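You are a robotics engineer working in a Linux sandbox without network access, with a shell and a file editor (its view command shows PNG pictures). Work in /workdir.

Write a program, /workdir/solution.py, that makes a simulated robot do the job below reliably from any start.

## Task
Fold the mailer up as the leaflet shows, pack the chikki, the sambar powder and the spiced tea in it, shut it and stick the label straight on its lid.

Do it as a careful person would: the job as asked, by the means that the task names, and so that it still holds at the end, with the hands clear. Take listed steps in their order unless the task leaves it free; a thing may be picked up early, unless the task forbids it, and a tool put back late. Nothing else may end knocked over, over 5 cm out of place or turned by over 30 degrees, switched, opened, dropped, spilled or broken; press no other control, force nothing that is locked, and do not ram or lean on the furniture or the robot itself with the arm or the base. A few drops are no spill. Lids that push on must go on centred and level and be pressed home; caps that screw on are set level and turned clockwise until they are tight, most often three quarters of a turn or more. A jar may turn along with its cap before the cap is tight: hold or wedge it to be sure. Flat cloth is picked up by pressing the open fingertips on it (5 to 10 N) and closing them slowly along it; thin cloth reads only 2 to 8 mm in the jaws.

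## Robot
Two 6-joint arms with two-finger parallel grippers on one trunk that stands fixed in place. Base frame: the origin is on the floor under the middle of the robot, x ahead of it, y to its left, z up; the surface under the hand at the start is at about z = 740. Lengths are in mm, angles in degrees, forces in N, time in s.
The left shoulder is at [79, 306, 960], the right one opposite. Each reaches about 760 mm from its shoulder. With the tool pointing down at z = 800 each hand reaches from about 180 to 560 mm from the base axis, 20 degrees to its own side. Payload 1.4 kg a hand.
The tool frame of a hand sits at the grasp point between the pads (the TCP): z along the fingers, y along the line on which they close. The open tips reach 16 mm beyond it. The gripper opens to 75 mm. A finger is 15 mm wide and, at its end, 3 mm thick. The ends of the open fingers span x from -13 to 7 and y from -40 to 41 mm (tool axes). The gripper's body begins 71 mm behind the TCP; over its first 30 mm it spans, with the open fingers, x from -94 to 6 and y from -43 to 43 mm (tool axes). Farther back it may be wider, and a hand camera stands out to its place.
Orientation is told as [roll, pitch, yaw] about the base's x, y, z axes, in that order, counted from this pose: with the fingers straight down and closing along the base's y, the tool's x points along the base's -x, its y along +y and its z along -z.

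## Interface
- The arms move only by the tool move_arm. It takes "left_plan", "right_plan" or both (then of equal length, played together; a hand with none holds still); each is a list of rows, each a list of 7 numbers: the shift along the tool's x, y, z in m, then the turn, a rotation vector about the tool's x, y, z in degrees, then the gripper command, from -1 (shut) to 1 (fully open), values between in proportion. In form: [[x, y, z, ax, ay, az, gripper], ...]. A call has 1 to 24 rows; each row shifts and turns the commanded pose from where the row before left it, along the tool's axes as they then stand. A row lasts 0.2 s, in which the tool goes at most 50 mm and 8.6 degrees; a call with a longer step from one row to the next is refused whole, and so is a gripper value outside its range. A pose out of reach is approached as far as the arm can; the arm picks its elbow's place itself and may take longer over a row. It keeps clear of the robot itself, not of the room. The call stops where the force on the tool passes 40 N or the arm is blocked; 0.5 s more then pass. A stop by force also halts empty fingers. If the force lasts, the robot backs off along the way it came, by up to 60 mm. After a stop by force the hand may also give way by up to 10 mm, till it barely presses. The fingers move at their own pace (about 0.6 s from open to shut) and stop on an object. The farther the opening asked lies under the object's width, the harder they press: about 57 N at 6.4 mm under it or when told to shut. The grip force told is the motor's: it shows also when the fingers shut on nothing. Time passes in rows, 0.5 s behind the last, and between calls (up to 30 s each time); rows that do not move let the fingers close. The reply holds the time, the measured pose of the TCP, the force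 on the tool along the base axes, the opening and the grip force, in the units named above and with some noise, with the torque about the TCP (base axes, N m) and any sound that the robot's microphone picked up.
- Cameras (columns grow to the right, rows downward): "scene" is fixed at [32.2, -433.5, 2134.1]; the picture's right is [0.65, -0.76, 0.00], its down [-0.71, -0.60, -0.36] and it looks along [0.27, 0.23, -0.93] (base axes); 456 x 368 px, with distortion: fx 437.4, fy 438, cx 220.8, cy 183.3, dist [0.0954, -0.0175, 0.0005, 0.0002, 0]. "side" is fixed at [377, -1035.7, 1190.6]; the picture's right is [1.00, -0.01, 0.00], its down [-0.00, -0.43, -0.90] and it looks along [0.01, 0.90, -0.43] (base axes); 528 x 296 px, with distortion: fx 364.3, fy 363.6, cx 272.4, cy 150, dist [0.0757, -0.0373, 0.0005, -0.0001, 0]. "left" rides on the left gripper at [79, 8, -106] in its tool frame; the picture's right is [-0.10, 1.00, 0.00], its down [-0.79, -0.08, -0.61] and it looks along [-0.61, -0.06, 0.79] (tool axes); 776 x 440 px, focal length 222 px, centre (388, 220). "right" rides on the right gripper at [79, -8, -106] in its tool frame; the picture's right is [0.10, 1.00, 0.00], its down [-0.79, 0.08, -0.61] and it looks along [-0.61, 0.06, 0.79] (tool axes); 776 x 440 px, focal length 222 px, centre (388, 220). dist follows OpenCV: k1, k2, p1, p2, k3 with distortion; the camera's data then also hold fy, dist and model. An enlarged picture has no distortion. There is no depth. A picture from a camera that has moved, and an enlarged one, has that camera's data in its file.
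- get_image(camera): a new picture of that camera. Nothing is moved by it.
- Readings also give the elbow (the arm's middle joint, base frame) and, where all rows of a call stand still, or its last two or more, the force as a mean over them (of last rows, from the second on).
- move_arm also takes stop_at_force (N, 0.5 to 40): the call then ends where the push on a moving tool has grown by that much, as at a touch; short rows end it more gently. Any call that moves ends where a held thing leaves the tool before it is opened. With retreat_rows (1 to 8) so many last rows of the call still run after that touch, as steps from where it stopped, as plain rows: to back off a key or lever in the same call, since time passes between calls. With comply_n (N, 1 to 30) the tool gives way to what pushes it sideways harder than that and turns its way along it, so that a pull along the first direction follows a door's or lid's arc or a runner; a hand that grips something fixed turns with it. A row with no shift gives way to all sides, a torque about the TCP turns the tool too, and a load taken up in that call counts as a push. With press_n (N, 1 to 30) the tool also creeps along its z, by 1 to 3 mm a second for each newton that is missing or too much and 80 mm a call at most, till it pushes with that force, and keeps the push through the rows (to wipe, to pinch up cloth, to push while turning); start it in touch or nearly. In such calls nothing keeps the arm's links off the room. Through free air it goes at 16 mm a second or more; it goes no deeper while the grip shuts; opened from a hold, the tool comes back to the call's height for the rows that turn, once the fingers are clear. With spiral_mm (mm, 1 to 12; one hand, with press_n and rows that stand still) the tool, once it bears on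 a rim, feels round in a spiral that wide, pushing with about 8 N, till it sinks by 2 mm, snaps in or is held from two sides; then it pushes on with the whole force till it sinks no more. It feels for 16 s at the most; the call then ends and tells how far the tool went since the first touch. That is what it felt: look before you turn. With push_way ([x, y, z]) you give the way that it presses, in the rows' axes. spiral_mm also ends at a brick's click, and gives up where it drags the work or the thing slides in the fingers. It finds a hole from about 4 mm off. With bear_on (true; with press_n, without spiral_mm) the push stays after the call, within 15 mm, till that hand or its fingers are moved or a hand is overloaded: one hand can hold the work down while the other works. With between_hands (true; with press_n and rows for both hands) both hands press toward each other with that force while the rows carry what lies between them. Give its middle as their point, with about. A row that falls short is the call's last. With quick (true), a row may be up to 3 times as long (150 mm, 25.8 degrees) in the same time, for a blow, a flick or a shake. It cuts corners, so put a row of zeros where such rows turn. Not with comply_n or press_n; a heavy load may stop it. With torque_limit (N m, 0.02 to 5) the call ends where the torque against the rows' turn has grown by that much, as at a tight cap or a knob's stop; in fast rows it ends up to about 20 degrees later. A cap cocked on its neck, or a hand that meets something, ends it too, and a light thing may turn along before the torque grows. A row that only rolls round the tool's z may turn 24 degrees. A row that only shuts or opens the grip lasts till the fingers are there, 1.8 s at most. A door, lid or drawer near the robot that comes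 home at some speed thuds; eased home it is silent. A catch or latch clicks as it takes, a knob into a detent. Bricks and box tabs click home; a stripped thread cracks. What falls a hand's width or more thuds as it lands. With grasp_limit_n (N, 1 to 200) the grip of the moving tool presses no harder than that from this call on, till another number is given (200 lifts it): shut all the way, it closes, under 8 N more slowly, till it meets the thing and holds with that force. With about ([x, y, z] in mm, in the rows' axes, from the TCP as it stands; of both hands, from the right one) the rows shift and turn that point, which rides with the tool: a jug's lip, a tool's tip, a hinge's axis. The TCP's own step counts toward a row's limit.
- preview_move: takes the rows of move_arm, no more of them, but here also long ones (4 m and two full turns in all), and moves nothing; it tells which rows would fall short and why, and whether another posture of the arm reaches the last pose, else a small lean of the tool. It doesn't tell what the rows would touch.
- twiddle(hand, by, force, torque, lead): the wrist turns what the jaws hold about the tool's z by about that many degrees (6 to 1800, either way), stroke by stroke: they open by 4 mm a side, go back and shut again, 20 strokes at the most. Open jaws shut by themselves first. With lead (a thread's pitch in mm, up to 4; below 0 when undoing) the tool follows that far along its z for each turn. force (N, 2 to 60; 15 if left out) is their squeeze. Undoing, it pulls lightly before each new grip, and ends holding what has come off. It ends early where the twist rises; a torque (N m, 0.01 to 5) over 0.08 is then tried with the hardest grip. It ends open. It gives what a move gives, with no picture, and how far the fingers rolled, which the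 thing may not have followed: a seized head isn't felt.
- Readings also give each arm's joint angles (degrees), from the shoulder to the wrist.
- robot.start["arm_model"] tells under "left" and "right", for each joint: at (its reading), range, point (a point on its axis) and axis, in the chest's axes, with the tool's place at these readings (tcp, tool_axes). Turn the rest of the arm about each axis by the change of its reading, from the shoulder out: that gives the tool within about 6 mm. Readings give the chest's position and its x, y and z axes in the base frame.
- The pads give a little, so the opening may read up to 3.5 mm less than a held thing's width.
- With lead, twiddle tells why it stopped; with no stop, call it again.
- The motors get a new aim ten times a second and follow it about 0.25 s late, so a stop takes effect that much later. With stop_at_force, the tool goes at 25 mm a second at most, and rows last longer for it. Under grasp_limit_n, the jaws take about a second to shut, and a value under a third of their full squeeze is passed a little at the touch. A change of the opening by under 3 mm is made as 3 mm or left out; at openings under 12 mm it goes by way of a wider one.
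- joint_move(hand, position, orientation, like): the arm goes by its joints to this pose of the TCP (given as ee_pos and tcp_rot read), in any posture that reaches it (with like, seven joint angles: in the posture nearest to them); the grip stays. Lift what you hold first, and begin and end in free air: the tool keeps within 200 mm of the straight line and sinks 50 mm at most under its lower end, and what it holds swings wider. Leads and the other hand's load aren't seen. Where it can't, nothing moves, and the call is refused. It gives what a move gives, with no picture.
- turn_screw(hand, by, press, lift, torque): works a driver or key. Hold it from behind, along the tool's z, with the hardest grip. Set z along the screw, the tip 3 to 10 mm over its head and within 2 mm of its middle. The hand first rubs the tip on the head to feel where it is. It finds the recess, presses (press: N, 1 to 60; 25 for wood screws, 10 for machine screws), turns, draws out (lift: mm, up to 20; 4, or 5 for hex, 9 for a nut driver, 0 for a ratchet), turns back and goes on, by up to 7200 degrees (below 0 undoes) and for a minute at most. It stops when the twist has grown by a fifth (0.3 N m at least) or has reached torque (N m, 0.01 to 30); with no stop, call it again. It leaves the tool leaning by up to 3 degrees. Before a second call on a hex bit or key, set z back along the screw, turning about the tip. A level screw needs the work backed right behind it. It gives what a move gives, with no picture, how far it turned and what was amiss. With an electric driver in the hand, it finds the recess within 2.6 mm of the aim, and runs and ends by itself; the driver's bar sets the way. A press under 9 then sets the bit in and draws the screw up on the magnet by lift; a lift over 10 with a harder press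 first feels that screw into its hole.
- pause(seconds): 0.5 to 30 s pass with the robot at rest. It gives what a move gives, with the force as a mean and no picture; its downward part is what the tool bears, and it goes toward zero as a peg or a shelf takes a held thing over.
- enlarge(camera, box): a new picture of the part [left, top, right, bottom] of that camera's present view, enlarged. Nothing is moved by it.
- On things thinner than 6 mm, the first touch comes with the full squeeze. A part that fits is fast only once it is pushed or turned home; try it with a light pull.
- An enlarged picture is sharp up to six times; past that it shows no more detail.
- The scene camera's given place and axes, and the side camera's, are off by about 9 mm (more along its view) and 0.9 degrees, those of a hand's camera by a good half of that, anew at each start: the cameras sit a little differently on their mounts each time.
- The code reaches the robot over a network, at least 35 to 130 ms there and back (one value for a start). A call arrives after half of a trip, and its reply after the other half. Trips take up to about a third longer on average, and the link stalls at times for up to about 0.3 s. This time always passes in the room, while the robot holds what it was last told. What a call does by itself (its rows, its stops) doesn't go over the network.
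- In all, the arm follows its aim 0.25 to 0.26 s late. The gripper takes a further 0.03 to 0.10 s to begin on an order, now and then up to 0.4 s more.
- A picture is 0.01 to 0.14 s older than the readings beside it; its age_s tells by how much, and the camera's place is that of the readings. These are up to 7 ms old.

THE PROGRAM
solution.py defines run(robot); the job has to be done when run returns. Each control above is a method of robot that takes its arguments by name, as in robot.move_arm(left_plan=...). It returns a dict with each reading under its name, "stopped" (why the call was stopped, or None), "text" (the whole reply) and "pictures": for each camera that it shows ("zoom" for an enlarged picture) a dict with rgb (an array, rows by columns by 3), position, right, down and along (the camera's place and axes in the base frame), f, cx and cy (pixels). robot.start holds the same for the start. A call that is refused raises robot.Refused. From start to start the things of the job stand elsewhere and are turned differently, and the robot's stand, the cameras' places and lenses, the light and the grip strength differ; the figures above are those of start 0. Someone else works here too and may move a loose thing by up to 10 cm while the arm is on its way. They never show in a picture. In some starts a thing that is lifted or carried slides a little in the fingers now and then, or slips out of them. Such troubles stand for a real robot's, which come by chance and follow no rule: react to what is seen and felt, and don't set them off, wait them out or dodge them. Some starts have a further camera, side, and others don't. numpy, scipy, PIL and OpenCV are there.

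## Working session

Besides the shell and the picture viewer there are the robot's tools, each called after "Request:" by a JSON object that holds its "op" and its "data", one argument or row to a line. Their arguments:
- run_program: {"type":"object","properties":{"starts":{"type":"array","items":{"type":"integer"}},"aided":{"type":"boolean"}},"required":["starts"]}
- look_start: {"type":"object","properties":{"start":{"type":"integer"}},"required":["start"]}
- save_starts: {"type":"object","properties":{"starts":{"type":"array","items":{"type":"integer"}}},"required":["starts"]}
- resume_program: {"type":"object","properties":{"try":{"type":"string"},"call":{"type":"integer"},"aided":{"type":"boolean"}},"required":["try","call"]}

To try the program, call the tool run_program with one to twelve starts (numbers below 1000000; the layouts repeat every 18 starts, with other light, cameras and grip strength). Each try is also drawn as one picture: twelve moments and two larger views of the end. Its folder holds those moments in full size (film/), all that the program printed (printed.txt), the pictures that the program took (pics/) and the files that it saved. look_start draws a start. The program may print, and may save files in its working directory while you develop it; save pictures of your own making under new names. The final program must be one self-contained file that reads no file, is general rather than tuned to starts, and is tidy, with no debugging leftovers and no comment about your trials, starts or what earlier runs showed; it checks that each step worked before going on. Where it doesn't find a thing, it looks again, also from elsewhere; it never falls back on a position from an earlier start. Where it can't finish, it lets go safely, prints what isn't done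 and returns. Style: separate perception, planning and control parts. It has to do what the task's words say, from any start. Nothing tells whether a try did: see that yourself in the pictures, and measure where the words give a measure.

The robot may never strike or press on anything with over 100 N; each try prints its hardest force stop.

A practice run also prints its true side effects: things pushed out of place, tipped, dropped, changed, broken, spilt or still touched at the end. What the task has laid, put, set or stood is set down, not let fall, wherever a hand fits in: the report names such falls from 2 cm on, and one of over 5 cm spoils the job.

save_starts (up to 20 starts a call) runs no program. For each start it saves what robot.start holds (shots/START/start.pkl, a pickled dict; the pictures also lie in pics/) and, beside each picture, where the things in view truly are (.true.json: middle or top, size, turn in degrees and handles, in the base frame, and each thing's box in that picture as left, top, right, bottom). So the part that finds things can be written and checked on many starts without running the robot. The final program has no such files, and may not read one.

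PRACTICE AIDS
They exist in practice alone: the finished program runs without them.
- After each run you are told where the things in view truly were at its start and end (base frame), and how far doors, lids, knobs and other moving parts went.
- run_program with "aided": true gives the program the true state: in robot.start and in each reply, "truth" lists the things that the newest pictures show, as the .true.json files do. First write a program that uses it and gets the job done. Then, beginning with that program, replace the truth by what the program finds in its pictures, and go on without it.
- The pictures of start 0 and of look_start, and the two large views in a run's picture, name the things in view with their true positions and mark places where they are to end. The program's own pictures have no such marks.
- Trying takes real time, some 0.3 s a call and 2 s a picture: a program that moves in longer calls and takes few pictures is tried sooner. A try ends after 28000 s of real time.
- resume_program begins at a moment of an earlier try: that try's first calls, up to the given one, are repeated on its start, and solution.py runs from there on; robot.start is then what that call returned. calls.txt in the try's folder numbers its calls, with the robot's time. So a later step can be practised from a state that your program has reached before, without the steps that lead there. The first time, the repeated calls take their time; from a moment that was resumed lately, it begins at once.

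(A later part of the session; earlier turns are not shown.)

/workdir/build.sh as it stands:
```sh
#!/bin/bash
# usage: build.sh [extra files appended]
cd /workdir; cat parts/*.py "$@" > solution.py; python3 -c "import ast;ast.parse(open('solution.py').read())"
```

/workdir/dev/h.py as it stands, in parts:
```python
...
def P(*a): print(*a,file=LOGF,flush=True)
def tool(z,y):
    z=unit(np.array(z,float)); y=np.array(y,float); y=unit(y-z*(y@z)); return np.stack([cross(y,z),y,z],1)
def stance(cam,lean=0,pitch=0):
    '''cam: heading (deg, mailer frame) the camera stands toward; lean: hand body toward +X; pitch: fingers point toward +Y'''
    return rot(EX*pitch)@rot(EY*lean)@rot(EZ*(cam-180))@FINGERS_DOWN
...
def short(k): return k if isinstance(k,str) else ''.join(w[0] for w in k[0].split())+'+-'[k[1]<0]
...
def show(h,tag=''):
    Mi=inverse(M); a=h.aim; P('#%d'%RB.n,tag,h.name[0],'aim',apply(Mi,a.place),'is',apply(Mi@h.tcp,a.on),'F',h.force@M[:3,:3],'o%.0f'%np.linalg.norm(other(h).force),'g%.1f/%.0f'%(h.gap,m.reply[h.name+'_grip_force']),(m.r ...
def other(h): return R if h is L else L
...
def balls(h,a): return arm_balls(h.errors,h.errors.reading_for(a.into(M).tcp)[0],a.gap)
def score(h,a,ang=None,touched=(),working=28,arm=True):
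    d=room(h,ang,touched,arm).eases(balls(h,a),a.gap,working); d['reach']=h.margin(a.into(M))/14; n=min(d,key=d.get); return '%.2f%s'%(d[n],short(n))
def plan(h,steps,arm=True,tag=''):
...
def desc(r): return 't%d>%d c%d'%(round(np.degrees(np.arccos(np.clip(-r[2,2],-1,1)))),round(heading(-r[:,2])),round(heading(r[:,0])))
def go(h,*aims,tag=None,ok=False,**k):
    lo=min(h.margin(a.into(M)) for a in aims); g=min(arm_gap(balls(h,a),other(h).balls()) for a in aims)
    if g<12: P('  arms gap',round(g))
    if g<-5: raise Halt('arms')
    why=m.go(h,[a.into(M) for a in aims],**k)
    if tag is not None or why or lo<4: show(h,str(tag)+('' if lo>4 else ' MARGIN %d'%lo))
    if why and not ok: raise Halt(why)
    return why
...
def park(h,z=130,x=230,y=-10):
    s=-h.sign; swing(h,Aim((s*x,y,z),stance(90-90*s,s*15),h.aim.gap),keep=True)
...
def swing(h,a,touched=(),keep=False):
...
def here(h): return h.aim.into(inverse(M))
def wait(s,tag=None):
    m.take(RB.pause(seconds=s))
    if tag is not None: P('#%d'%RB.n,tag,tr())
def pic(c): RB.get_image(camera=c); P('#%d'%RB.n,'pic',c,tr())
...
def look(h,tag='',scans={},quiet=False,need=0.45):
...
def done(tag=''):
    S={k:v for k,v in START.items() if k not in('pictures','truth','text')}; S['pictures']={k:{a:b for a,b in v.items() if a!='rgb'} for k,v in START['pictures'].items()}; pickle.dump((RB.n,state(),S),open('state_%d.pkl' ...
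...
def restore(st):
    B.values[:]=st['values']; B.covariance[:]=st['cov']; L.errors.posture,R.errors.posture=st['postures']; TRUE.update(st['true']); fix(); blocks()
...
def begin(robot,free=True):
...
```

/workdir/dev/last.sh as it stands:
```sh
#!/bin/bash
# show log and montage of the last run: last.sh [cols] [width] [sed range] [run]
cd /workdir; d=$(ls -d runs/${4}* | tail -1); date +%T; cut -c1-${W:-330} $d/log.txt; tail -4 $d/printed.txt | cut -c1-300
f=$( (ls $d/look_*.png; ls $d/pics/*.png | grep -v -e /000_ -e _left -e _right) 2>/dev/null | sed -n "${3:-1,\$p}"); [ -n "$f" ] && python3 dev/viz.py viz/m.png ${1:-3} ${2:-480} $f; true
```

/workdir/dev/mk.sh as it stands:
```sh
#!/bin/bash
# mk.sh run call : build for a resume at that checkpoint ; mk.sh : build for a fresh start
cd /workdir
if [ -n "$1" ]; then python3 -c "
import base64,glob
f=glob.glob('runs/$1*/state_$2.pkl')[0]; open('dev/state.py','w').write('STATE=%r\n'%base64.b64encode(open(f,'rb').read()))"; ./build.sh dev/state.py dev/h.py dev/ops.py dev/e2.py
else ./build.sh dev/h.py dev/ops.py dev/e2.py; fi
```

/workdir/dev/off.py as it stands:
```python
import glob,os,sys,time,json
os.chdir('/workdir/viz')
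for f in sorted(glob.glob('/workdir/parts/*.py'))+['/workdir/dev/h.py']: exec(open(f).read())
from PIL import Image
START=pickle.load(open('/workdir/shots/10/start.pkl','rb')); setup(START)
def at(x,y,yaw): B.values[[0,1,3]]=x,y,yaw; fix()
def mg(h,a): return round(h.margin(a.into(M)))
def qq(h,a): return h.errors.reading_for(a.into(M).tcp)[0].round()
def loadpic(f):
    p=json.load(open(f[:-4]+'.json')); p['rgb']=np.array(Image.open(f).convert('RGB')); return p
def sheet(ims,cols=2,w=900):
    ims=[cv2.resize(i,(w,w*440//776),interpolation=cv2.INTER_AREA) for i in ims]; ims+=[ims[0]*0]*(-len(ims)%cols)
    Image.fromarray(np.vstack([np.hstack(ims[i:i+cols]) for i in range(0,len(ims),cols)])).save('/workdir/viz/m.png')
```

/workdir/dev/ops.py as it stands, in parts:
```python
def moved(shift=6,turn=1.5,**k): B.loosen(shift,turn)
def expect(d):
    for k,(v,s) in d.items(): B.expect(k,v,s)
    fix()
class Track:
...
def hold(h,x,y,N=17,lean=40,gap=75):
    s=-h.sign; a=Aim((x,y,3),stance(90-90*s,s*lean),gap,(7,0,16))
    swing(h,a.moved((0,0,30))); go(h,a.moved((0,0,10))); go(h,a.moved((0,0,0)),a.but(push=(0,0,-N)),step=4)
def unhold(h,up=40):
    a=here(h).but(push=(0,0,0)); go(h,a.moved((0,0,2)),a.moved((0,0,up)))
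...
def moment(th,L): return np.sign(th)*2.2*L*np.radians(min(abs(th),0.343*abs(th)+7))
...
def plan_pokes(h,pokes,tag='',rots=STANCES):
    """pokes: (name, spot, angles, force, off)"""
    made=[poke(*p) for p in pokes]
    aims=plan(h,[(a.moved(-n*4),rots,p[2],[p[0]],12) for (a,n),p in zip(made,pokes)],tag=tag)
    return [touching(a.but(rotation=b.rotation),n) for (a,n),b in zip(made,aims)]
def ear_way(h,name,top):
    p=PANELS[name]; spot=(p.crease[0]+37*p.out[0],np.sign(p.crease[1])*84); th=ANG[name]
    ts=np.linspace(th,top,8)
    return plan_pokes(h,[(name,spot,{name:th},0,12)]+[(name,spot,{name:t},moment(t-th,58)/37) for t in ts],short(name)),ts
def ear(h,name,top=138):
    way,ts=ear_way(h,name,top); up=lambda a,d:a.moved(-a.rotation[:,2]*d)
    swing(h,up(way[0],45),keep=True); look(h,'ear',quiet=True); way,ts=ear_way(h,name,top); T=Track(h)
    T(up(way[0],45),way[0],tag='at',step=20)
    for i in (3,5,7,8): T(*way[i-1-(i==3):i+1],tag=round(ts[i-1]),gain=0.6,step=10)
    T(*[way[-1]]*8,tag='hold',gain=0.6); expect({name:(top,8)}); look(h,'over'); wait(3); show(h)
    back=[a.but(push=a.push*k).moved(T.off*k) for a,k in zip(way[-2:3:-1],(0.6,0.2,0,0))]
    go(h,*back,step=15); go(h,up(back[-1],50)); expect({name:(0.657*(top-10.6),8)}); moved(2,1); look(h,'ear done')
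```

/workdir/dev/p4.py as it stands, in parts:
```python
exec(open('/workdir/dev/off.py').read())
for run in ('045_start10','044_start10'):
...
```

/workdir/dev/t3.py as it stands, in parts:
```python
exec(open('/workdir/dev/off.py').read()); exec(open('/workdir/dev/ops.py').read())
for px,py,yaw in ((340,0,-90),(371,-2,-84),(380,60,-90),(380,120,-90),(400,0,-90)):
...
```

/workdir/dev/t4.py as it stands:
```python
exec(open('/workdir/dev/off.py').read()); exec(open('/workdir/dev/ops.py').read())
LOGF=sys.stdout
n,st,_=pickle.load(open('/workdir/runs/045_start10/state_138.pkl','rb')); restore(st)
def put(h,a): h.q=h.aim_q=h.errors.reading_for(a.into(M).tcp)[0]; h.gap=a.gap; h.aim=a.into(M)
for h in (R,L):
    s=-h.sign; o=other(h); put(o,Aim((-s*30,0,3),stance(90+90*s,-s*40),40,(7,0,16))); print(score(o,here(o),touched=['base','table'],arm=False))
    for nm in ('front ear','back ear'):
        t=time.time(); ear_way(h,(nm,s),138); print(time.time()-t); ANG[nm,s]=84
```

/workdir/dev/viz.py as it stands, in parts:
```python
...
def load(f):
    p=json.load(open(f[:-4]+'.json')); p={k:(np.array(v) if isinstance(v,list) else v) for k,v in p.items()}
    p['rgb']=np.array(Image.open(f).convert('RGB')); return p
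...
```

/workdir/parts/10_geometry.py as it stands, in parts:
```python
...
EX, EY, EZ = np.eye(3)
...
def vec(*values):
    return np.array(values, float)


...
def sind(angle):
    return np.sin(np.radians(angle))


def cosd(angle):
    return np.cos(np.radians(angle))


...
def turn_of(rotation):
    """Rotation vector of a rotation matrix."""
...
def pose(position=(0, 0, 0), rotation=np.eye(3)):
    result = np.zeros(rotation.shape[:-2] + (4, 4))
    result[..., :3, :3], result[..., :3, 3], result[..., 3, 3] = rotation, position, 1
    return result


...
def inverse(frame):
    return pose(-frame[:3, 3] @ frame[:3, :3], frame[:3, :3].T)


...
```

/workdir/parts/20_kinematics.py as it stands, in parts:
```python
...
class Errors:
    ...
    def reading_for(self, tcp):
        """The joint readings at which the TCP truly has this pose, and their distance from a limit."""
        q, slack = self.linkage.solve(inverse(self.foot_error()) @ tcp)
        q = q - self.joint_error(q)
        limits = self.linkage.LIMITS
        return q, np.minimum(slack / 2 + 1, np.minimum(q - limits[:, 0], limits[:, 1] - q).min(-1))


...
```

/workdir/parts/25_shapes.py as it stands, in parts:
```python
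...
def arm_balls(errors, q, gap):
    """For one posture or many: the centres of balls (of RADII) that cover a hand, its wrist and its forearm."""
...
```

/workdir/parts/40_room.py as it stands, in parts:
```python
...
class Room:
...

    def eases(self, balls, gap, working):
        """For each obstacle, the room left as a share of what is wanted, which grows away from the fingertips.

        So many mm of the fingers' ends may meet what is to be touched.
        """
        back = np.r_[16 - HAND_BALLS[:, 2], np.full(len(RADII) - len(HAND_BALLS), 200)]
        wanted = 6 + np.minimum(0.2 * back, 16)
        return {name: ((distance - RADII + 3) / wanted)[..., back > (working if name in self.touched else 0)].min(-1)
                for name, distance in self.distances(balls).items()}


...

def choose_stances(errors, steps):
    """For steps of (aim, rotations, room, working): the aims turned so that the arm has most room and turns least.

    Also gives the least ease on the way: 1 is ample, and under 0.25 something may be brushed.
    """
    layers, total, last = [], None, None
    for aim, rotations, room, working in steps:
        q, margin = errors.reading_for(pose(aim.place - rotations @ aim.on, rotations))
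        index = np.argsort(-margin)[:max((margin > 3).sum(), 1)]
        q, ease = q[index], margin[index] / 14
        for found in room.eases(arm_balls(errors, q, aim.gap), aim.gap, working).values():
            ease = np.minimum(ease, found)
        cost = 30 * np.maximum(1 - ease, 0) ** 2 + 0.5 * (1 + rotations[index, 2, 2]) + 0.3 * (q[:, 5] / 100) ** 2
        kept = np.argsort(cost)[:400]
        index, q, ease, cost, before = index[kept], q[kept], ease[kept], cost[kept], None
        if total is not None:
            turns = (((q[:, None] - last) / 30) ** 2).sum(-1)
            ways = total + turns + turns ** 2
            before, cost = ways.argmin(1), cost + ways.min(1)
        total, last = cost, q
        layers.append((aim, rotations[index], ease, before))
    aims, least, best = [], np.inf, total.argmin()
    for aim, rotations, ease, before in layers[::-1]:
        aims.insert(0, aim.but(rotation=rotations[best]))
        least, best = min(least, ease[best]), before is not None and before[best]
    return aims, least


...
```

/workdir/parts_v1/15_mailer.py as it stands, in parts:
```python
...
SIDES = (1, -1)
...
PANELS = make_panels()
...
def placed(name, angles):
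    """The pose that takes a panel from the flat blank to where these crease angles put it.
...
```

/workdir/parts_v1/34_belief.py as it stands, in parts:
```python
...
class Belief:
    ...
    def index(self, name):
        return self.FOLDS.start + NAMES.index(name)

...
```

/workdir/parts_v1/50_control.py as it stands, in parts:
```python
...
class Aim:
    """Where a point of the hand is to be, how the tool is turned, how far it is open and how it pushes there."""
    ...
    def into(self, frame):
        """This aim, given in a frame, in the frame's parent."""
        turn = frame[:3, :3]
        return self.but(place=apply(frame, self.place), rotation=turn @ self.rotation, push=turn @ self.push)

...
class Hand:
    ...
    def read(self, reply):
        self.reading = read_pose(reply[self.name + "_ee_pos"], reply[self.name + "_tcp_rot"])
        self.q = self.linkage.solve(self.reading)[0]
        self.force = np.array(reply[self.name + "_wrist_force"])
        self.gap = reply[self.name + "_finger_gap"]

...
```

```bash
cd /workdir; python3 - <<'EOF'
p='dev/ops.py'; s=open(p).read()
a=s.index('def ear_way('); b=s.index('def ear(h')
s=s[:a]+'''def ear_way(h,name,top):
    p=PANELS[name]; th=ANG[name]; ts=np.linspace(th,top,8); pokes=[]
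    for t,off in [(th,12)]+[(t,0) for t in ts]:
        z=np.interp(t,(70,138),(46,36)); F=moment(t-th,58)/37
        pokes.append((name,(p.crease[0]+37*p.out[0],np.sign(p.crease[1])*(59+z)),{name:t,p.parent:ANG[p.parent]+np.degrees(F*cosd(t)*z/418)},F,off))
    return plan_pokes(h,pokes,short(name)),ts
'''+s[b:]
s=s.replace("look(h,'ear',quiet=True); way,ts=ear_way(h,name,top); T=Track(h)","look(h,'ear',quiet=True); T=Track(h)")
s=s.replace("expect({name:(top,8)}); look(h,'over')","w=PANELS[name].parent; w0=ANG[w]; expect({name:(top,8),w:(w0-10,6)}); look(h,'over')")
s=s.replace("expect({name:(0.657*(top-10.6),8)});","expect({name:(0.657*(top-10.6),8),w:(w0,4)});")
open(p,'w').write(s)
EOF
python3 dev/t4.py
cat > dev/e2.py <<'EOF'
def main(robot):
    begin(robot)
    park(R); hold(L,-30,0,17,40,40); moved(2,1); look(L,'hold')
    ear(R,('front ear',1)); ear(R,('back ear',1)); park(R); unhold(L); park(L); pic('side'); done('right ears')
    hold(R,30,0,17,40,40)
    ear(L,('front ear',-1)); ear(L,('back ear',-1)); park(L); pic('side'); unhold(R); done('ears')
EOF
dev/mk.sh 045 138
```

```text
0.87front
plan fe+ r 0.78 1.14fe+(t48>-21 c-55) 0.78fe+(t48>-39 c-48) 1.04fe+(t48>-39 c-69) 1.12fe+(t48>-39 c-69) 1.08fe+(t48>-39 c-69) 0.93fe+(t48>-39 c-69) 1.00fe+(t48>-21 c-71) 1.08fe+(t48>-4 c-70) 1.03fe+(t60>0 c-74)
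5.416743278503418
plan be+ r 0.54 0.63t+(t36>22 c-167) 0.54be+(t36>22 c-167) 0.78be+(t36>22 c175) 0.88be+(t36>22 c175) 0.88i+(t48>13 c155) 1.04be+(t36>0 c-180) 1.00be+(t36>0 c-180) 0.98be+(t36>0 c-180) 0.97be+(t36>0 c-180)
4.274401426315308
0.68fe+
plan fe- l 0.85 1.23robot(t36>-112 c176) 0.92fe-(t36>-112 c176) 0.87fe-(t36>-135 c174) 0.85fe-(t36>-158 c-167) 1.06fe-(t48>-176 c-160) 1.06fe-(t48>-176 c-140) 0.93fe-(t48>-176 c-140) 0.91fe-(t48>-176 c-140) 0.90fe-(t48>-176 c-140)
4.871622085571289
plan be- l 0.63 0.98reach(t48>150 c11) 0.63be-(t48>150 c-8) 0.95be-(t48>150 c11) 1.02i-(t48>150 c26) 0.84w-(t36>158 c5) 0.88i-(t48>167 c6) 0.89w-(t36>180 c-18) 1.09be-(t36>-158 c-36) 0.91w-(t36>-158 c-36)
4.085520029067993
```

Request:
{"op": "resume_program", "data": {
  "try": "045_start10",
  "call": 138,
  "aided": true
}}

```text
start 10: the program ran to its end; ended at 398 s after 73 calls; force stops 0; side effects: none; picture: runs/046_start10/film.png
truly, at the start (base frame, mm): mailer middle [391.0, -20.0, 741.0], turned -73.0 degrees; chikki middle [373.0, -516.0, 749.0], turned -139.0 degrees; mailer inside top [395.0, -19.0, 743.0], turned -73.0 degrees; sambar powder middle [370.0, 331.0, 751.0], turned 179.0 degrees; spiced tea middle [294.0, -304.0, 751.0], turned -154.0 degrees; label middle [545.0, -311.0, 815.0], turned -74.0 degrees; mailer right front ear middle [341.0, -162.0, 741.0], turned to -0.0 degrees (shut 90.0, open 0.0); mailer right wall top middle [439.0, -178.0, 741.0], turned to 0.0 degrees (shut 90.0, open 0.0); mailer right inner wall middle [449.0, -210.0, 741.0], turned to 0.0 degrees (shut 90.0, open 0.0); mailer right outer wall middle [429.0, -144.0, 741.0], turned to -0.0 degrees (shut 90.0, open 0.0); mailer left inner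 wall middle [333.0, 170.0, 741.0], turned to 0.0 degrees (shut 90.0, open 0.0); mailer front wall middle [304.0, -46.0, 741.0], turned to 0.0 degrees (shut 90.0, open 0.0); mailer left wall top middle [343.0, 138.0, 741.0], turned to 0.0 degrees (shut 90.0, open 0.0); mailer right back ear middle [511.0, -110.0, 741.0], turned to 0.0 degrees (shut 90.0, open 0.0); label feeder middle [581.0, -300.0, 777.0], turned -74.0 degrees; mailer left outer wall middle [353.0, 104.0, 741.0], turned to -0.0 degrees (shut 90.0, open 0.0)
truly, at the end (base frame, mm): mailer middle [366.0, 16.0, 741.0], turned -79.0 degrees; chikki middle [373.0, -516.0, 749.0], turned -139.0 degrees; mailer inside top [370.0, 17.0, 743.0], turned -79.0 degrees; sambar powder middle [370.0, 331.0, 751.0], turned 179.0 degrees; spiced tea middle [294.0, -304.0, 751.0], turned -154.0 degrees; label middle [545.0, -311.0, 815.0], turned -74.0 degrees; mailer back wall middle [432.0, 28.0, 772.0], turned to 74.9 degrees (shut 90.0, open 0.0); mailer front wall middle [305.0, 5.0, 773.0], turned to 84.1 degrees (shut 90.0, open 0.0); mailer right back ear middle [453.0, -91.0, 771.0], turned to 0.8 degrees (shut 90.0, open 0.0); mailer right outer wall middle [390.0, -112.0, 742.0], turned to 0.2 degrees (shut 90.0, open 0.0); mailer right front ear middle [328.0, -114.0, 772.0], turned to 2.2 degrees (shut 90.0, open 0.0); mailer lid middle [478.0, 37.0, 845.0], turned to -27.5 degrees (shut 90.0, open 0.0); mailer right lid wing middle [493.0, -71.0, 851.0], turned to 21.1 degrees (shut 90.0, open 0.0); mailer left inner wall middle [330.0, 211.0, 750.0], turned to 14.3 degrees (shut 90.0, open 0.0); mailer right wall top middle [396.0, -146.0, 742.0], turned to 0.9 degrees (shut 90.0, open 0.0);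 mailer left wall top middle [336.0, 178.0, 742.0], turned to 1.0 degrees (shut 90.0, open 0.0)
truly, parts that move: mailer right front ear turns from 90 (shut) to 0 (open) degrees: -0 at the start, -6.2 to 13.6 on the way, 2.2 at the end; mailer right wall top turns from 90 (shut) to 0 (open) degrees: 0 at the start, -0.9 to 1.6 on the way, 0.9 at the end; mailer right inner wall turns from 90 (shut) to 0 (open) degrees: 0 at the start, 0 to 14 on the way, 14 at the end; mailer right outer wall turns from 90 (shut) to 0 (open) degrees: -0 at the start, -1.1 to 0.9 on the way, 0.2 at the end; mailer left inner wall turns from 90 (shut) to 0 (open) degrees: 0 at the start, 0 to 14.3 on the way, 14.3 at the end; mailer front wall turns from 90 (shut) to 0 (open) degrees: 0 at the start, 0 to 107.1 on the way, 84.1 at the end; mailer left wall top turns from 90 (shut) to 0 (open) degrees: 0 at the start, 0 to 2.2 on the way, 1 at the end; mailer right back ear turns from 90 (shut) to 0 (open) degrees: 0 at the start, -0.9 to 12 on the way, 0.8 at the end
```

```bash
cd /workdir; W=250 dev/last.sh 3 480
```

```text
10:59:43
#146 look hold l q0.63/109/1 d [4.5 4.3 2. ] E[362.4   4.4 738.7 -87.7] front=84 back=73 lid=-22 flap=-2 fe+=-5 i+=13 fe-=-7 w-=10 i-=14 T[359, 8, 741] y-87.0 t0 w-=10 front=84 back=74 i-=14 fe-=-6 lid=-23 i+=14
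plan fe+ r 0.76 1.13fe+(t48>-21 c-55) 0.76reach(t48>-39 c-48) 1.03fe+(t48>-39 c-69) 1.11fe+(t48>-39 c-69) 1.07fe+(t48>-39 c-69) 0.92fe+(t48>-39 c-69) 1.00fe+(t48>-21 c-71) 1.08fe+(t48>-4 c-70) 1.04fe+(t60>0 c-74)
#149 at r err [-1.2 -1.   0.6] rot [-0.5  0.   0. ] off [ 1.   0.8 -0.5] F [ 0.7 -0.7  2.5] g0.0 T[359, 8, 741] y-87.0 t0 front=84 fe+=-6 back=74 fe-=-6 i+=14
#150 36 r err [-0.1 -7.3 -4.1] rot [-1.6  0.2  0.4] off [1.1 5.2 2. ] F [-1.1 -6.4  2.1] g0.0 T[359, 8, 741] y-87.0 t0 front=99 fe+=14 back=74 fe-=-6 i+=14
#151 77 r err [ -1.2 -25.6 -10.4] rot [-6.5  0.5  2. ] off [ 1.8 20.6  8.3] F [ 2.3 -6.   2.4] g0.0 T[359, 8, 742] y-87.0 t0 front=100 fe+=14 back=74 fe-=-6 i+=14
#152 118 r err [ 19.3 -25.6  -0.8] rot [-11.6  -3.9  -0.8] off [-9.8 30.   8.7] F [ 10.6 -12.5   7.5] g0.0 T[364, 9, 742] y-85.0 t0 front=101 fe+=14 back=73 fe-=-6 i+=14
#153 138 r err [ 18.4 -11.4   6.7] rot [-14.8  -3.8  -3.4] off [-20.8  30.    4.7] F [ 20.5 -11.7  14.4] g0.0 T[369, 14, 742] y-83.0 t0 front=102 fe+=14 back=73 fe-=-6 i+=14
#154 hold r err [ 8.2 -2.6  6. ] rot [-13.2  -2.8  -3.9] off [-25.8  30.    1.1] F [23.7 -6.4 14. ] g0.0 T[373, 24, 742] y-81.0 t0 front=103 fe+=13 back=73 fe-=-6 i+=14 t+=2
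#155 look over r q0.62/186/2 d [  0.2 -19.5  -1.1] E[370.2   8.1 738.4 -82.8] base=2 front=98 back=76 lid=-22 flap=-2 fe+=139 t+=2 i+=12 fe-=-10 be-=4 w-=11 i-=15 T[373, 24, 742] y-81.0 t0 front=103 fe+=13 back=73 fe-=-6 i+=14 t+=2
#156  r aim [ 50.6 -32.2  47.5] is [ 75.7 -67.1  49.6] F [23.6 -8.8 13.5] o25 g0.0/44  T[373, 24, 742] y-81.0 t0 front=103 fe+=13 back=73 fe-=-6 i+=14 t+=2
#159 look ear done r q0.74/269/0 d [ 7.6 -5.5  1.3] E[376.9  16.1 738.4 -82.6] front=86 back=72 lid=-21 flap=-2 fe+=81 t+=2 i+=13 fe-=-8 be-=3 w-=11 i-=14 T[373, 24, 741] y-81.0 t0 front=84 fe+=2 back=73 fe-=-6 i+=14
plan be+ r 0.44 1.12reach(t36>23 c175) 0.44be+(t36>23 c175) 0.73be+(t36>23 c175) 0.88be+(t36>23 c175) 0.83w+(t36>23 c175) 1.01i+(t48>13 c174) 0.98w+(t48>13 c174) 1.02be+(t36>0 c-162) 1.00w+(t36>0 c-162)
#162 look ear r q0.67/190/1 d [ 5.4 -5.4 -0. ] E[377.9  18.1 738.4 -81.5] front=81 back=73 lid=-24 flap=-2 fe+=83 be+=-2 t+=3 i+=14 fe-=-8 be-=2 w-=11 i-=14 T[373, 24, 741] y-81.0 t0 front=84 back=73 fe-=-6 i+=14
#163 None MARGIN 1 r aim [131.9  86.4  40.7] is [130.2  84.5  38.1] F [ 1.   0.8 -0.4] o24 g0.0/44  T[373, 23, 741] y-81.0 t0 front=84 back=73 fe-=-6 i+=14
#163 at r err [-1.6 -1.9 -2.6] rot [-0.4 -0.1  0.1] off [1.3 1.5 2.1] F [ 1.   0.8 -0.4] g0.0 T[373, 23, 741] y-81.0 t0 front=84 back=73 fe-=-6 i+=14
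#164 40 r err [ 0.3  1.2 -0.6] rot [ 0.4 -0.  -0.1] off [1.2 0.8 2.5] F [ 1.4  4.1 -1.2] g0.0 T[373, 23, 741] y-81.0 t0 front=84 back=94 fe-=-6 i+=14 be+=11
#165 79 r err [5.8 9.9 5.1] rot [ 2.4  0.1 -0.9] off [-2.3 -5.2 -0.6] F [1.6 2.7 0.2] g0.0 T[373, 23, 741] y-81.0 t0 front=84 back=100 fe-=-6 i+=14 be+=12
#166 118 r err [14.3 10.5 -2. ] rot [ 2.3 -1.  -2.8] off [-10.9 -11.4   0.5] F [ 8.8 -2.6  1.2] g0.0 T[373, 23, 741] y-81.0 t0 front=84 back=100 fe-=-6 i+=14 be+=4 w+=7
#167 138 r err [12.  17.1 -1.1] rot [ 4.6 -2.7 -3.4] off [-18.1 -21.7   1.2] F [8.5 0.9 2.3] g0.0 T[374, 24, 741] y-80.0 t0 front=84 back=91 fe-=-6 lid=-33 be+=2 w+=35
#168 hold r err [ 7.5 10.4 -1.7] rot [ 5.2 -3.4 -3.7] off [-22.6 -27.9   2.2] F [ 9.1  3.9 -0.1] g0.0 T[374, 24, 741] y-80.0 t0 front=84 back=98 fe-=-6 lid=-35 w+=41
#169 look over r q0.41/145/0 d [0. 0. 0.] E[377.9  18.1 738.4 -81.5] front=81 back=63 lid=-24 flap=-2 fe+=83 be+=138 t+=3 i+=14 fe-=-8 be-=2 w-=11 i-=14 T[374, 24, 741] y-80.0 t0 front=84 back=98 fe-=-6 lid=-35 w+=41
#170  r aim [50.2 33.5 46.9] is [75.6 65.5 43.9] F [ 9.   3.8 -0.8] o24 g0.0/43  T[374, 24, 741] y-80.0 t0 front=84 back=98 fe-=-6 lid=-35 w+=41
#173 look ear done r q0.44/190/6 d [0. 0. 0.] E[377.9  18.1 738.4 -81.5] front=81 back=73 lid=-24 flap=-2 fe+=83 be+=84 t+=3 i+=14 fe-=-8 be-=2 w-=11 i-=14 T[370, 21, 741] y-83.0 t0 front=84 back=75 fe-=-6 i+=14 w+=21
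#177 pic side T[369, 19, 741] y-83.0 t0 fe+=2 i-=14 fe-=-6 i+=14 w+=21
== #177 right ears E[377.9  18.1 738.4 -81.5] front=81 back=73 lid=-24 flap=-2 fe+=83 be+=84 t+=3 i+=14 fe-=-8 be-=2 w-=11 i-=14
plan fe- l 0.75 0.92reach(t36>-135 c174) 0.75fe-(t36>-135 c160) 0.92fe-(t36>-135 c160) 0.79fe-(t36>-157 c159) 1.04fe-(t48>-176 c178) 1.01fe-(t48>-176 c-160) 0.92fe-(t48>-176 c-140) 0.98fe-(t48>-176 c-140) 0.95fe-(t48>-176 c-140)
#182 look ear l q0.58/248/0 d [-0.1  2.2 -0.4] E[375.1  18.1 738.4 -82. ] front=85 back=73 lid=-24 fe+=83 be+=84 t+=4 i+=14 fe-=-6 w-=10 i-=13 T[369, 19, 741] y-83.0 t0 front=84 fe+=2 back=74 fe-=-6 lid=-27
#183 at l err [ 0.1 -0.4 -0.5] rot [-0.1 -0.  -0.1] off [-0.1  0.3  0.4] F [-1.3 -2.7  1.8] g0.0 T[369, 19, 741] y-83.0 t0 front=84 fe+=2 back=74 i-=14 fe-=-6
#184 34 l err [ 2.6 -3.5  0.1] rot [-1.3 -0.6 -0.3] off [-1.6  2.4  0.3] F [-0.5 -3.8 -0.2] g0.0 T[369, 19, 741] y-83.0 t0 front=99 fe+=2 back=74 i-=14 fe-=14
#185 76 l err [ -4.6 -18.6  -4.8] rot [-4.9  0.6 -0.7] off [ 1.1 13.6  3.3] F [-3.5 -7.2  1.2] g0.0 T[369, 19, 742] y-83.0 t0 front=104 fe+=2 back=74 i-=14 fe-=13
#186 117 l err [ -8.9 -18.7  -3.8] rot [-7.5  1.2 -0.7] off [ 6.4 24.8  5.5] F [-6.5 -3.   5.8] g0.0 T[369, 19, 742] y-83.0 t1 front=107 fe+=2 back=74 i-=14 t-=2 o-=-2 fe-=13
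#187 138 l err [-19.6 -13.3  -2.1] rot [-10.9   2.9   1.4] off [18.2 30.   6.8] F [-18.5  -1.5  13.4] g0.0 T[369, 19, 742] y-83.0 t1 front=107 fe+=2 back=74 i-=14 t-=2 o-=-2 fe-=13
#188 hold l err [-17.7 -13.2  -1.9] rot [-12.4   5.7   2.6] off [28.8 30.   7.9] F [-21.4  -5.2  17.4] g0.0 T[370, 17, 742] y-83.0 t0 front=107 fe+=2 back=74 i-=14 t-=2 o-=-2 fe-=12
#189 look over l q0.63/226/1 d [-4.6  0.9 -2. ] E[373.6  15.5 738.5 -82.2] front=103 back=73 lid=-26 fe+=83 be+=84 o+=-2 t+=3 i+=14 fe-=154 w-=12 o-=-2 t-=4 i-=13 T[370, 17, 742] y-83.0 t0 front=107 fe+=2 back=74 i-=14 t-=2 o-=-2 fe-=12
#190  l aim [-54.9 -16.1  50.6] is [-90.3 -59.7  41.8] F [-21.5  -4.8  17.3] o19 g0.0/45  T[370, 16, 742] y-83.0 t0 front=107 fe+=2 back=74 i-=14 t-=2 fe-=10
#193 look ear done l q0.49/297/0 d [ 2.2 -1.6  1. ] E[372.6  16.3 738.4 -83.1] front=84 back=73 lid=-26 fe+=83 be+=84 w+=8 t+=3 i+=14 fe-=83 w-=10 t-=4 i-=13 T[370, 16, 741] y-83.0 t0 front=84 fe+=2 back=74 i-=14
plan be- l 0.69 1.03table(t48>150 c-30) 0.69be-(t36>135 c-27) 0.88be-(t48>150 c-30) 1.05i-(t48>150 c-8) 1.11i-(t48>150 c11) 0.97i-(t48>167 c6) 0.96be-(t36>180 c-18) 1.00be-(t36>180 c-18) 1.04w-(t24>-155 c-32)
#196 look ear l q0.64/201/0 d [-0.5 -2.7 -1.2] E[374.5  16.4 738.6 -83. ] front=84 back=74 lid=-26 fe+=82 be+=84 w+=8 t+=3 i+=14 fe-=80 w-=11 t-=5 i-=13 T[370, 17, 741] y-83.0 t0 w-=10 front=84 fe+=2 back=74 i-=14
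#197 None MARGIN 3 l aim [-131.7   86.    41.2] is [-132.7   85.4   41.1] F [-0.3  2.7 -0.5] o19 g0.0/45  T[370, 17, 741] y-83.0 t0 w-=10 front=84 fe+=2 back=74 i-=14
#197 at l err [-1.1 -0.7 -0.1] rot [-0.2  0.3 -0.2] off [0.8 0.5 0.1] F [-0.3  2.7 -0.5] g0.0 T[370, 17, 741] y-83.0 t0 w-=10 front=84 fe+=2 back=74 i-=14
#198 39 l err [ 1.   0.8 -0.5] rot [ 0.6  0.2 -0. ] off [0.3 0.1 0.4] F [-0.7  4.4 -1.2] g0.0 T[370, 17, 741] y-83.0 t0 w-=10 front=84 be-=13 fe+=2 back=95 i-=14
#199 79 l err [-2.5 11.6  1.6] rot [ 2.4 -0.   1.1] off [ 1.8 -6.9 -0.5] F [-3.8  6.1 -1.1] g0.0 T[370, 17, 741] y-83.0 t0 w-=10 front=84 be-=27 fe+=2 back=95 i-=14
#200 118 l err [-8.3 15.2  1.3] rot [3.8 1.2 2.8] off [  6.8 -16.   -1.3] F [-6.9 -0.6  1.1] g0.0 T[370, 17, 741] y-83.0 t0 w-=24 front=84 be-=15 fe+=2 back=95 lid=-29
#201 138 l err [-9.2 14.2  3.2] rot [4.4 1.3 4. ] off [ 12.3 -24.6  -3.2] F [-9.6  0.6  1.2] g0.0 T[370, 16, 741] y-83.0 t0 w-=63 front=84 be-=11 fe+=2 back=95 lid=-28
#202 hold l err [-9.  15.5  2.7] rot [5.7 1.9 6.1] off [ 17.7 -30.   -4.8] F [-10.2   5.2   1.4] g0.0 T[370, 16, 741] y-83.0 t0 w-=66 front=84 be-=11 fe+=2 back=95 lid=-28
#203 look over l q0.28/166/0 d [0. 0. 0.] E[374.5  16.4 738.6 -83. ] front=84 back=64 lid=-26 fe+=82 be+=84 w+=8 t+=3 i+=14 fe-=80 be-=138 w-=11 t-=5 i-=13 T[370, 16, 741] y-83.0 t0 w-=66 front=84 be-=11 fe+=2 back=95 lid=-28
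#204  l aim [-56.   29.6  42.4] is [-77.2  69.7  48.2] F [-8.2  6.   1. ] o20 g0.0/45  T[370, 16, 741] y-83.0 t0 w-=67 front=84 be-=11 fe+=2 back=95 lid=-28
#207 look ear done l q0.28/166/1 d [0. 0. 0.] E[374.5  16.4 738.6 -83. ] front=84 back=74 lid=-26 fe+=82 be+=84 w+=8 t+=3 i+=14 fe-=80 be-=84 w-=11 t-=5 i-=13 T[366, 16, 741] y-79.0 t0 w-=37 front=84 be-=11 fe+=2 back=75 i-=14
#210 pic side T[366, 16, 741] y-79.0 t0 front=84 fe+=2 back=75 i-=14 lid=-28 w+=21
== #211 ears E[374.5  16.4 738.6 -83. ] front=84 back=74 lid=-26 fe+=82 be+=84 w+=8 t+=3 i+=14 fe-=80 be-=84 w-=11 t-=5 i-=13
```

```bash
cd /workdir; python3 - <<'EOF'
p='parts/40_room.py'; s=open(p).read()
a=s.index('def choose_stances('); b=s.index('        cost = 30')
s=s[:a]+'''def rate_stances(errors, aim, rotations, room, working):
    """The postures for an aim with each of these rotations, and their ease: 1 is ample, under 0.25 may brush."""
    q, margin = errors.reading_for(pose(aim.place - rotations @ aim.on, rotations))
    ease, near = margin / 14, margin > 2
    if near.any():
        ease[near] = np.min([ease[near], *room.eases(arm_balls(errors, q[near], aim.gap), working).values()], 0)
    return q, ease - 5 * ~near


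def choose_stances(errors, steps):
    """For steps of (aim, rotations, room, working): the aims turned so that the arm has most room and turns least."""
    layers, total, last = [], None, None
    for aim, rotations, room, working in steps:
        q, ease = rate_stances(errors, aim, rotations, room, working)
        index = np.arange(len(q))
'''+s[b:]
s=s.replace("def eases(self, balls, gap, working):","def eases(self, balls, working):")
open(p,'w').write(s)
p='dev/h.py'; s=open(p).read()
s=s.replace("eases(balls(h,a),a.gap,working)","eases(balls(h,a),working)")
open(p,'w').write(s)
EOF
cat >> dev/ops.py <<'EOF'
def ear_grip(name,psi,flip,ang,gap=0,r=36,z=38,out=0):
    p=PANELS[name]; s,e=p.out[0],np.sign(p.crease[1]); d=vec(-s*sind(psi),-e*cosd(psi),0)
    return Aim(vec(p.crease[0]+s*r,e*(59+z),1.5)-d*out,tool(d,EZ*flip),gap,(0,0,16)).into(placed(name,{**ANG,**ang}))
EOF
cat > dev/t4.py <<'EOF'
exec(open('/workdir/dev/off.py').read()); exec(open('/workdir/dev/ops.py').read())
LOGF=sys.stdout
n,st,_=pickle.load(open('/workdir/runs/045_start10/state_138.pkl','rb')); restore(st)
def put(h,a): h.q=h.aim_q=h.errors.reading_for(a.into(M).tcp)[0]; h.gap=a.gap; h.aim=a.into(M)
ANG.update({'back':82,'lid':-35})
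for h in (R,L):
    s=-h.sign; o=other(h); put(o,Aim((-s*60,0,3),stance(90+90*s,-s*45),0,(7,0,16))); print(score(o,here(o),touched=['base','table'],arm=False))
    for nm in ('front ear','back ear'):
        name=(nm,s); print(name)
        for flip in (1,-1):
            for psi in (-15,0,15,30,45,60):
                r=[score(h,ear_grip(name,psi,flip,{name:t},g),{**ANG,name:t},[name],100) for t,g in ((0,22),(0,3),(35,3),(70,3),(100,3),(125,3),(145,3))]
                if sum(float(x[:4].rstrip('-'))>0.3 for x in r)>=3: print('  ',flip,psi,desc(ear_grip(name,psi,flip,{name:0}).rotation),*r)
EOF
python3 dev/t4.py
```

```text
0.16i-
('front ear', 1)
   1 -15 t16>-163 c179 -0.49reach -0.49reach 1.47fe+ 1.47fe+ 1.42fe+ 1.11front 0.49front
   1 0 t5>-90 c180 0.23reach 0.23reach 2.12fe+ 2.07fe+ 1.89fe+ 1.35other arm 0.43other arm
   1 15 t16>-17 c-179 0.89reach 0.89reach 2.18front 1.01w+ 1.01w+ 0.53other arm -0.56other arm
   1 30 t30>-8 c-177 1.50reach 1.50reach 2.21i+ -0.35w+ -0.60flap -0.05lid -1.00other arm
   1 45 t45>-5 c-175 0.47i+ 0.43i+ 0.91i+ -0.62w+ -1.97reach -2.09reach -2.08reach
   -1 0 t5>-90 c0 1.22front 0.64front 0.60front -0.18reach -2.36reach -4.18reach -3.21reach
   -1 15 t16>-17 c1 1.61fe+ 1.43front 1.39front -0.74reach -2.65reach -4.18reach -3.45reach
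   -1 30 t30>-8 c3 2.09fe+ 2.09fe+ 0.94reach -1.38reach -2.99reach -4.20reach -3.70reach
('back ear', 1)
   1 30 t31>15 c-5 -0.30w+ -0.02w+ 0.97w+ 1.50w+ 1.61lid 1.09other arm -1.01other arm
   1 45 t46>9 c-9 -0.24w+ 0.36w+ 1.75w+ 1.80fe+ 1.36front 0.77front -0.47other arm
   1 60 t60>5 c-15 0.30w+ 0.49table 0.48t+ 1.52fe+ 1.59front 0.51front -1.00other arm
   -1 30 t31>15 c175 1.03t+ 1.03t+ -1.55reach -3.79reach -0.88reach 0.37other arm -0.97other arm
0.24i+
('front ear', -1)
   1 0 t5>-90 c180 1.22front 0.64front 0.65front 0.55front -1.63reach -3.46reach -3.94reach
   1 15 t16>-163 c179 1.63fe- 1.43front 1.39front -0.05reach -1.98reach -3.52reach -4.12reach
   1 30 t30>-172 c177 2.09fe- 2.09fe- 1.68reach -0.72reach -2.38reach -3.60reach -4.31reach
   1 45 t45>-175 c175 1.82reach 1.82reach 0.76reach -1.49reach -2.79reach -3.68reach -4.48reach
   -1 -15 t16>-17 c1 -1.23reach -1.23reach 1.45reach 1.46fe- 1.43fe- 1.11front 0.49front
   -1 0 t5>-90 c0 -0.53reach -0.53reach 2.10fe- 2.09fe- 1.91fe- 1.35other arm 0.43other arm
   -1 15 t16>-163 c-1 0.11reach 0.11reach 2.18front 0.87w- 0.87w- 0.53other arm -0.56other arm
   -1 30 t30>-172 c-3 0.71reach 0.71reach 2.11i- -0.50w- -0.55flap -0.05lid -0.97other arm
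   -1 45 t45>-175 c-5 0.36i- 0.32i- 0.82i- -0.55w- -1.49reach -2.16reach -2.17reach
('back ear', -1)
   1 15 t18>149 c2 0.32w- 0.41w- -2.28reach -3.22reach -0.47reach 0.50other arm -0.29other arm
   1 30 t31>165 c5 1.11reach 1.11reach -2.24reach -3.06reach -0.16reach 0.36other arm -0.86other arm
   -1 30 t31>165 c-175 -0.45w- -0.16w- 0.74w- 1.32w- 1.61lid 1.09other arm -1.01other arm
   -1 45 t46>171 c-171 -0.18w- -0.00w- 1.43w- 1.86fe- 1.39front 0.77front -0.47other arm
   -1 60 t60>175 c-165 -0.17t+ -0.17t+ 0.80i- 1.42fe- 1.50front 0.51front -1.18other arm
```

```bash
cd /workdir; python3 - <<'EOF'
p='dev/ops.py'; s=open(p).read()
a=s.index('def ear_way('); b=s.index('def ear_grip(')
s=s[:a]+s[b:]
s=s.replace("r=36,z=38","r=39,z=34")
s+='''def best_of(h,options,tag=''):
    """options: {key: [(aim, angles, touched, working)]}"""
    keys=list(options); least=np.full(len(keys),9.0)
    for i,(a,an,t,w) in enumerate(options[keys[0]]):
        T=np.array([options[k][i][0].into(M).tcp for k in keys]); q,mar=h.errors.reading_for(T)
        e=np.min([mar/14,*room(h,{**ANG,**an},t).eases(arm_balls(h.errors,q,a.gap),w).values()],0); least=np.minimum(least,e)
    k=keys[least.argmax()]; P('best',tag,h.name[0],k,'%.2f'%least.max(),*[score(h,a,{**ANG,**an},t,w) for a,an,t,w in options[k]]); return k
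def ear(h,name,top=146):
    w=PANELS[name].parent; w0=min(ANG[w],84); th=ANG[name]; tilt=8*(w=='back'); ts=np.linspace(th+12,top,7); rest=0.657*(top-10.6)
    def opts(psi,flip):
        first={name:th+12,w:ANG[w]+tilt*0}
        return [(ear_grip(name,psi,flip,first,20,out=o),{},[name],100) for o in (35,0)]+[(ear_grip(name,psi,flip,{name:t,w:w0},3),{name:t,w:w0},[name],100) for t in ts[1:]]
    psi,flip=best_of(h,{(psi,flip):opts(psi,flip) for psi in range(-10,61,5) for flip in SIDES},short(name))
    def start(out,gap=20):
        a=ear_grip(name,psi,flip,{name:ANG[name]+12},gap,out=out); b=ear_grip(name,psi,flip,{},gap,out=out); return a.moved(ear_grip(name,psi,flip,{}).place-ear_grip(name,psi,flip,{name:ANG[name]+12}).place)
    swing(h,start(50),keep=True); look(h,'ear',quiet=True); T=Track(h); T(start(35)); T(start(0),tag='at',step=20,gain=0.5)
    g=lambda t,gap=0,out=0:ear_grip(name,psi,flip,{name:t,w:w0},gap,out=out)
    T(*[start(0,0)]*3,gain=0,tag='shut')
    for a,b in ((ts[0],ts[2]),(ts[2],ts[4]),(ts[4],ts[6])): T(*[g(t) for t in np.linspace(a,b,9)[1:]],gain=0,tag=round(b),turn=7); P('   tq',m.reply[h.name+'_ft_torque'])
    lag=-turn_of((inverse(M)@h.tcp)[:3,:3]@g(top).rotation.T)@placed(w,{w:w0})[:3,:3]@PANELS[name].axis
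    T(*[g(top+lag)]*6,gain=0,tag='lag %.1f'%lag); wait(4); show(h); P('   tq',m.reply[h.name+'_ft_torque'])
    T(*[g(t) for t in np.linspace(top,rest,9)[1:]],gain=0,turn=7,tag='back'); P('   tq',m.reply[h.name+'_ft_torque'])
    go(h,g(rest,20),g(rest,20),g(rest,20),g(rest,20,50),ok=True); expect({name:(rest,8)}); moved(2,1); look(h,'ear done')
'''
open(p,'w').write(s)
EOF
cat > dev/e2.py <<'EOF'
def main(robot):
    begin(robot)
    park(R); hold(L,-135,0,17,20,0); moved(2,1); look(L,'hold')
    ear(R,('front ear',1)); ear(R,('back ear',1)); unhold(L); park(L); pic('side'); done('right ears')
    hold(R,135,0,17,20,0)
    ear(L,('front ear',-1)); ear(L,('back ear',-1)); park(L); pic('side'); unhold(R); done('ears')
EOF
dev/mk.sh 045 138
```

```text
(no output)
```

Request:
{"op": "resume_program", "data": {
  "try": "045_start10",
  "call": 138,
  "aided": true
}}

```text
start 10: the program ran to its end; ended at 294 s after 29 calls; force stops 0; side effects: parcel right back ear is still touched; parcel left side is still touched; picture: runs/047_start10/film.png
truly, at the start (base frame, mm): mailer middle [391.0, -20.0, 741.0], turned -73.0 degrees; chikki middle [373.0, -516.0, 749.0], turned -139.0 degrees; mailer inside top [395.0, -19.0, 743.0], turned -73.0 degrees; sambar powder middle [370.0, 331.0, 751.0], turned 179.0 degrees; spiced tea middle [294.0, -304.0, 751.0], turned -154.0 degrees; label middle [545.0, -311.0, 815.0], turned -74.0 degrees; mailer right front ear middle [341.0, -162.0, 741.0], turned to -0.0 degrees (shut 90.0, open 0.0); mailer right wall top middle [439.0, -178.0, 741.0], turned to 0.0 degrees (shut 90.0, open 0.0); mailer right inner wall middle [449.0, -210.0, 741.0], turned to 0.0 degrees (shut 90.0, open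 0.0); mailer right outer wall middle [429.0, -144.0, 741.0], turned to -0.0 degrees (shut 90.0, open 0.0); mailer left inner wall middle [333.0, 170.0, 741.0], turned to 0.0 degrees (shut 90.0, open 0.0); mailer front wall middle [304.0, -46.0, 741.0], turned to 0.0 degrees (shut 90.0, open 0.0); mailer left wall top middle [343.0, 138.0, 741.0], turned to 0.0 degrees (shut 90.0, open 0.0); mailer right back ear middle [511.0, -110.0, 741.0], turned to 0.0 degrees (shut 90.0, open 0.0); label feeder middle [581.0, -300.0, 777.0], turned -74.0 degrees; mailer left outer wall middle [353.0, 104.0, 741.0], turned to -0.0 degrees (shut 90.0, open 0.0)
truly, at the end (base frame, mm): mailer middle [358.0, 7.0, 742.0], turned -88.0 degrees; chikki middle [373.0, -516.0, 749.0], turned -139.0 degrees; mailer inside top [362.0, 8.0, 743.0], turned -88.0 degrees; sambar powder middle [370.0, 331.0, 751.0], turned 179.0 degrees; spiced tea middle [294.0, -304.0, 751.0], turned -154.0 degrees; label middle [545.0, -311.0, 815.0], turned -74.0 degrees; mailer left outer wall middle [353.0, 137.0, 741.0], turned to 0.1 degrees (shut 90.0, open 0.0); mailer right back ear middle [415.0, -64.0, 775.0], turned to 145.0 degrees (shut 90.0, open 0.0); mailer left wall top middle [352.0, 172.0, 741.0], turned to 0.5 degrees (shut 90.0, open 0.0); mailer back wall middle [427.0, 10.0, 772.0], turned to 72.4 degrees (shut 90.0, open 0.0); mailer left inner wall middle [350.0, 205.0, 749.0], turned to 14.2 degrees (shut 90.0, open 0.0); mailer left front ear middle [288.0, 126.0, 771.0], turned to -6.1 degrees (shut 90.0, open 0.0); mailer left back ear middle [422.0, 131.0, 770.0], turned to -0.9 degrees (shut 90.0, open 0.0); mailer right front ear middle [326.0, -91.0, 775.0], turned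 to 86.0 degrees (shut 90.0, open 0.0); mailer right outer wall middle [364.0, -123.0, 742.0], turned to 0.3 degrees (shut 90.0, open 0.0); mailer right lid wing middle [480.0, -98.0, 845.0], turned to -1.4 degrees (shut 90.0, open 0.0)
truly, parts that move: mailer right front ear turns from 90 (shut) to 0 (open) degrees: -0 at the start, -6.1 to 146.6 on the way, 86 at the end; mailer right wall top turns from 90 (shut) to 0 (open) degrees: 0 at the start, -0.8 to 0 on the way, -0.8 at the end; mailer right inner wall turns from 90 (shut) to 0 (open) degrees: 0 at the start, 0 to 13.9 on the way, 13.9 at the end; mailer right outer wall turns from 90 (shut) to 0 (open) degrees: -0 at the start, -0 to 0.4 on the way, 0.3 at the end; mailer left inner wall turns from 90 (shut) to 0 (open) degrees: 0 at the start, 0 to 14.2 on the way, 14.2 at the end; mailer front wall turns from 90 (shut) to 0 (open) degrees: 0 at the start, 0 to 84.3 on the way, 83.6 at the end; mailer left wall top turns from 90 (shut) to 0 (open) degrees: 0 at the start, 0 to 0.5 on the way, 0.5 at the end; mailer right back ear turns from 90 (shut) to 0 (open) degrees: 0 at the start, -0.9 to 145 on the way, 145 at the end
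```

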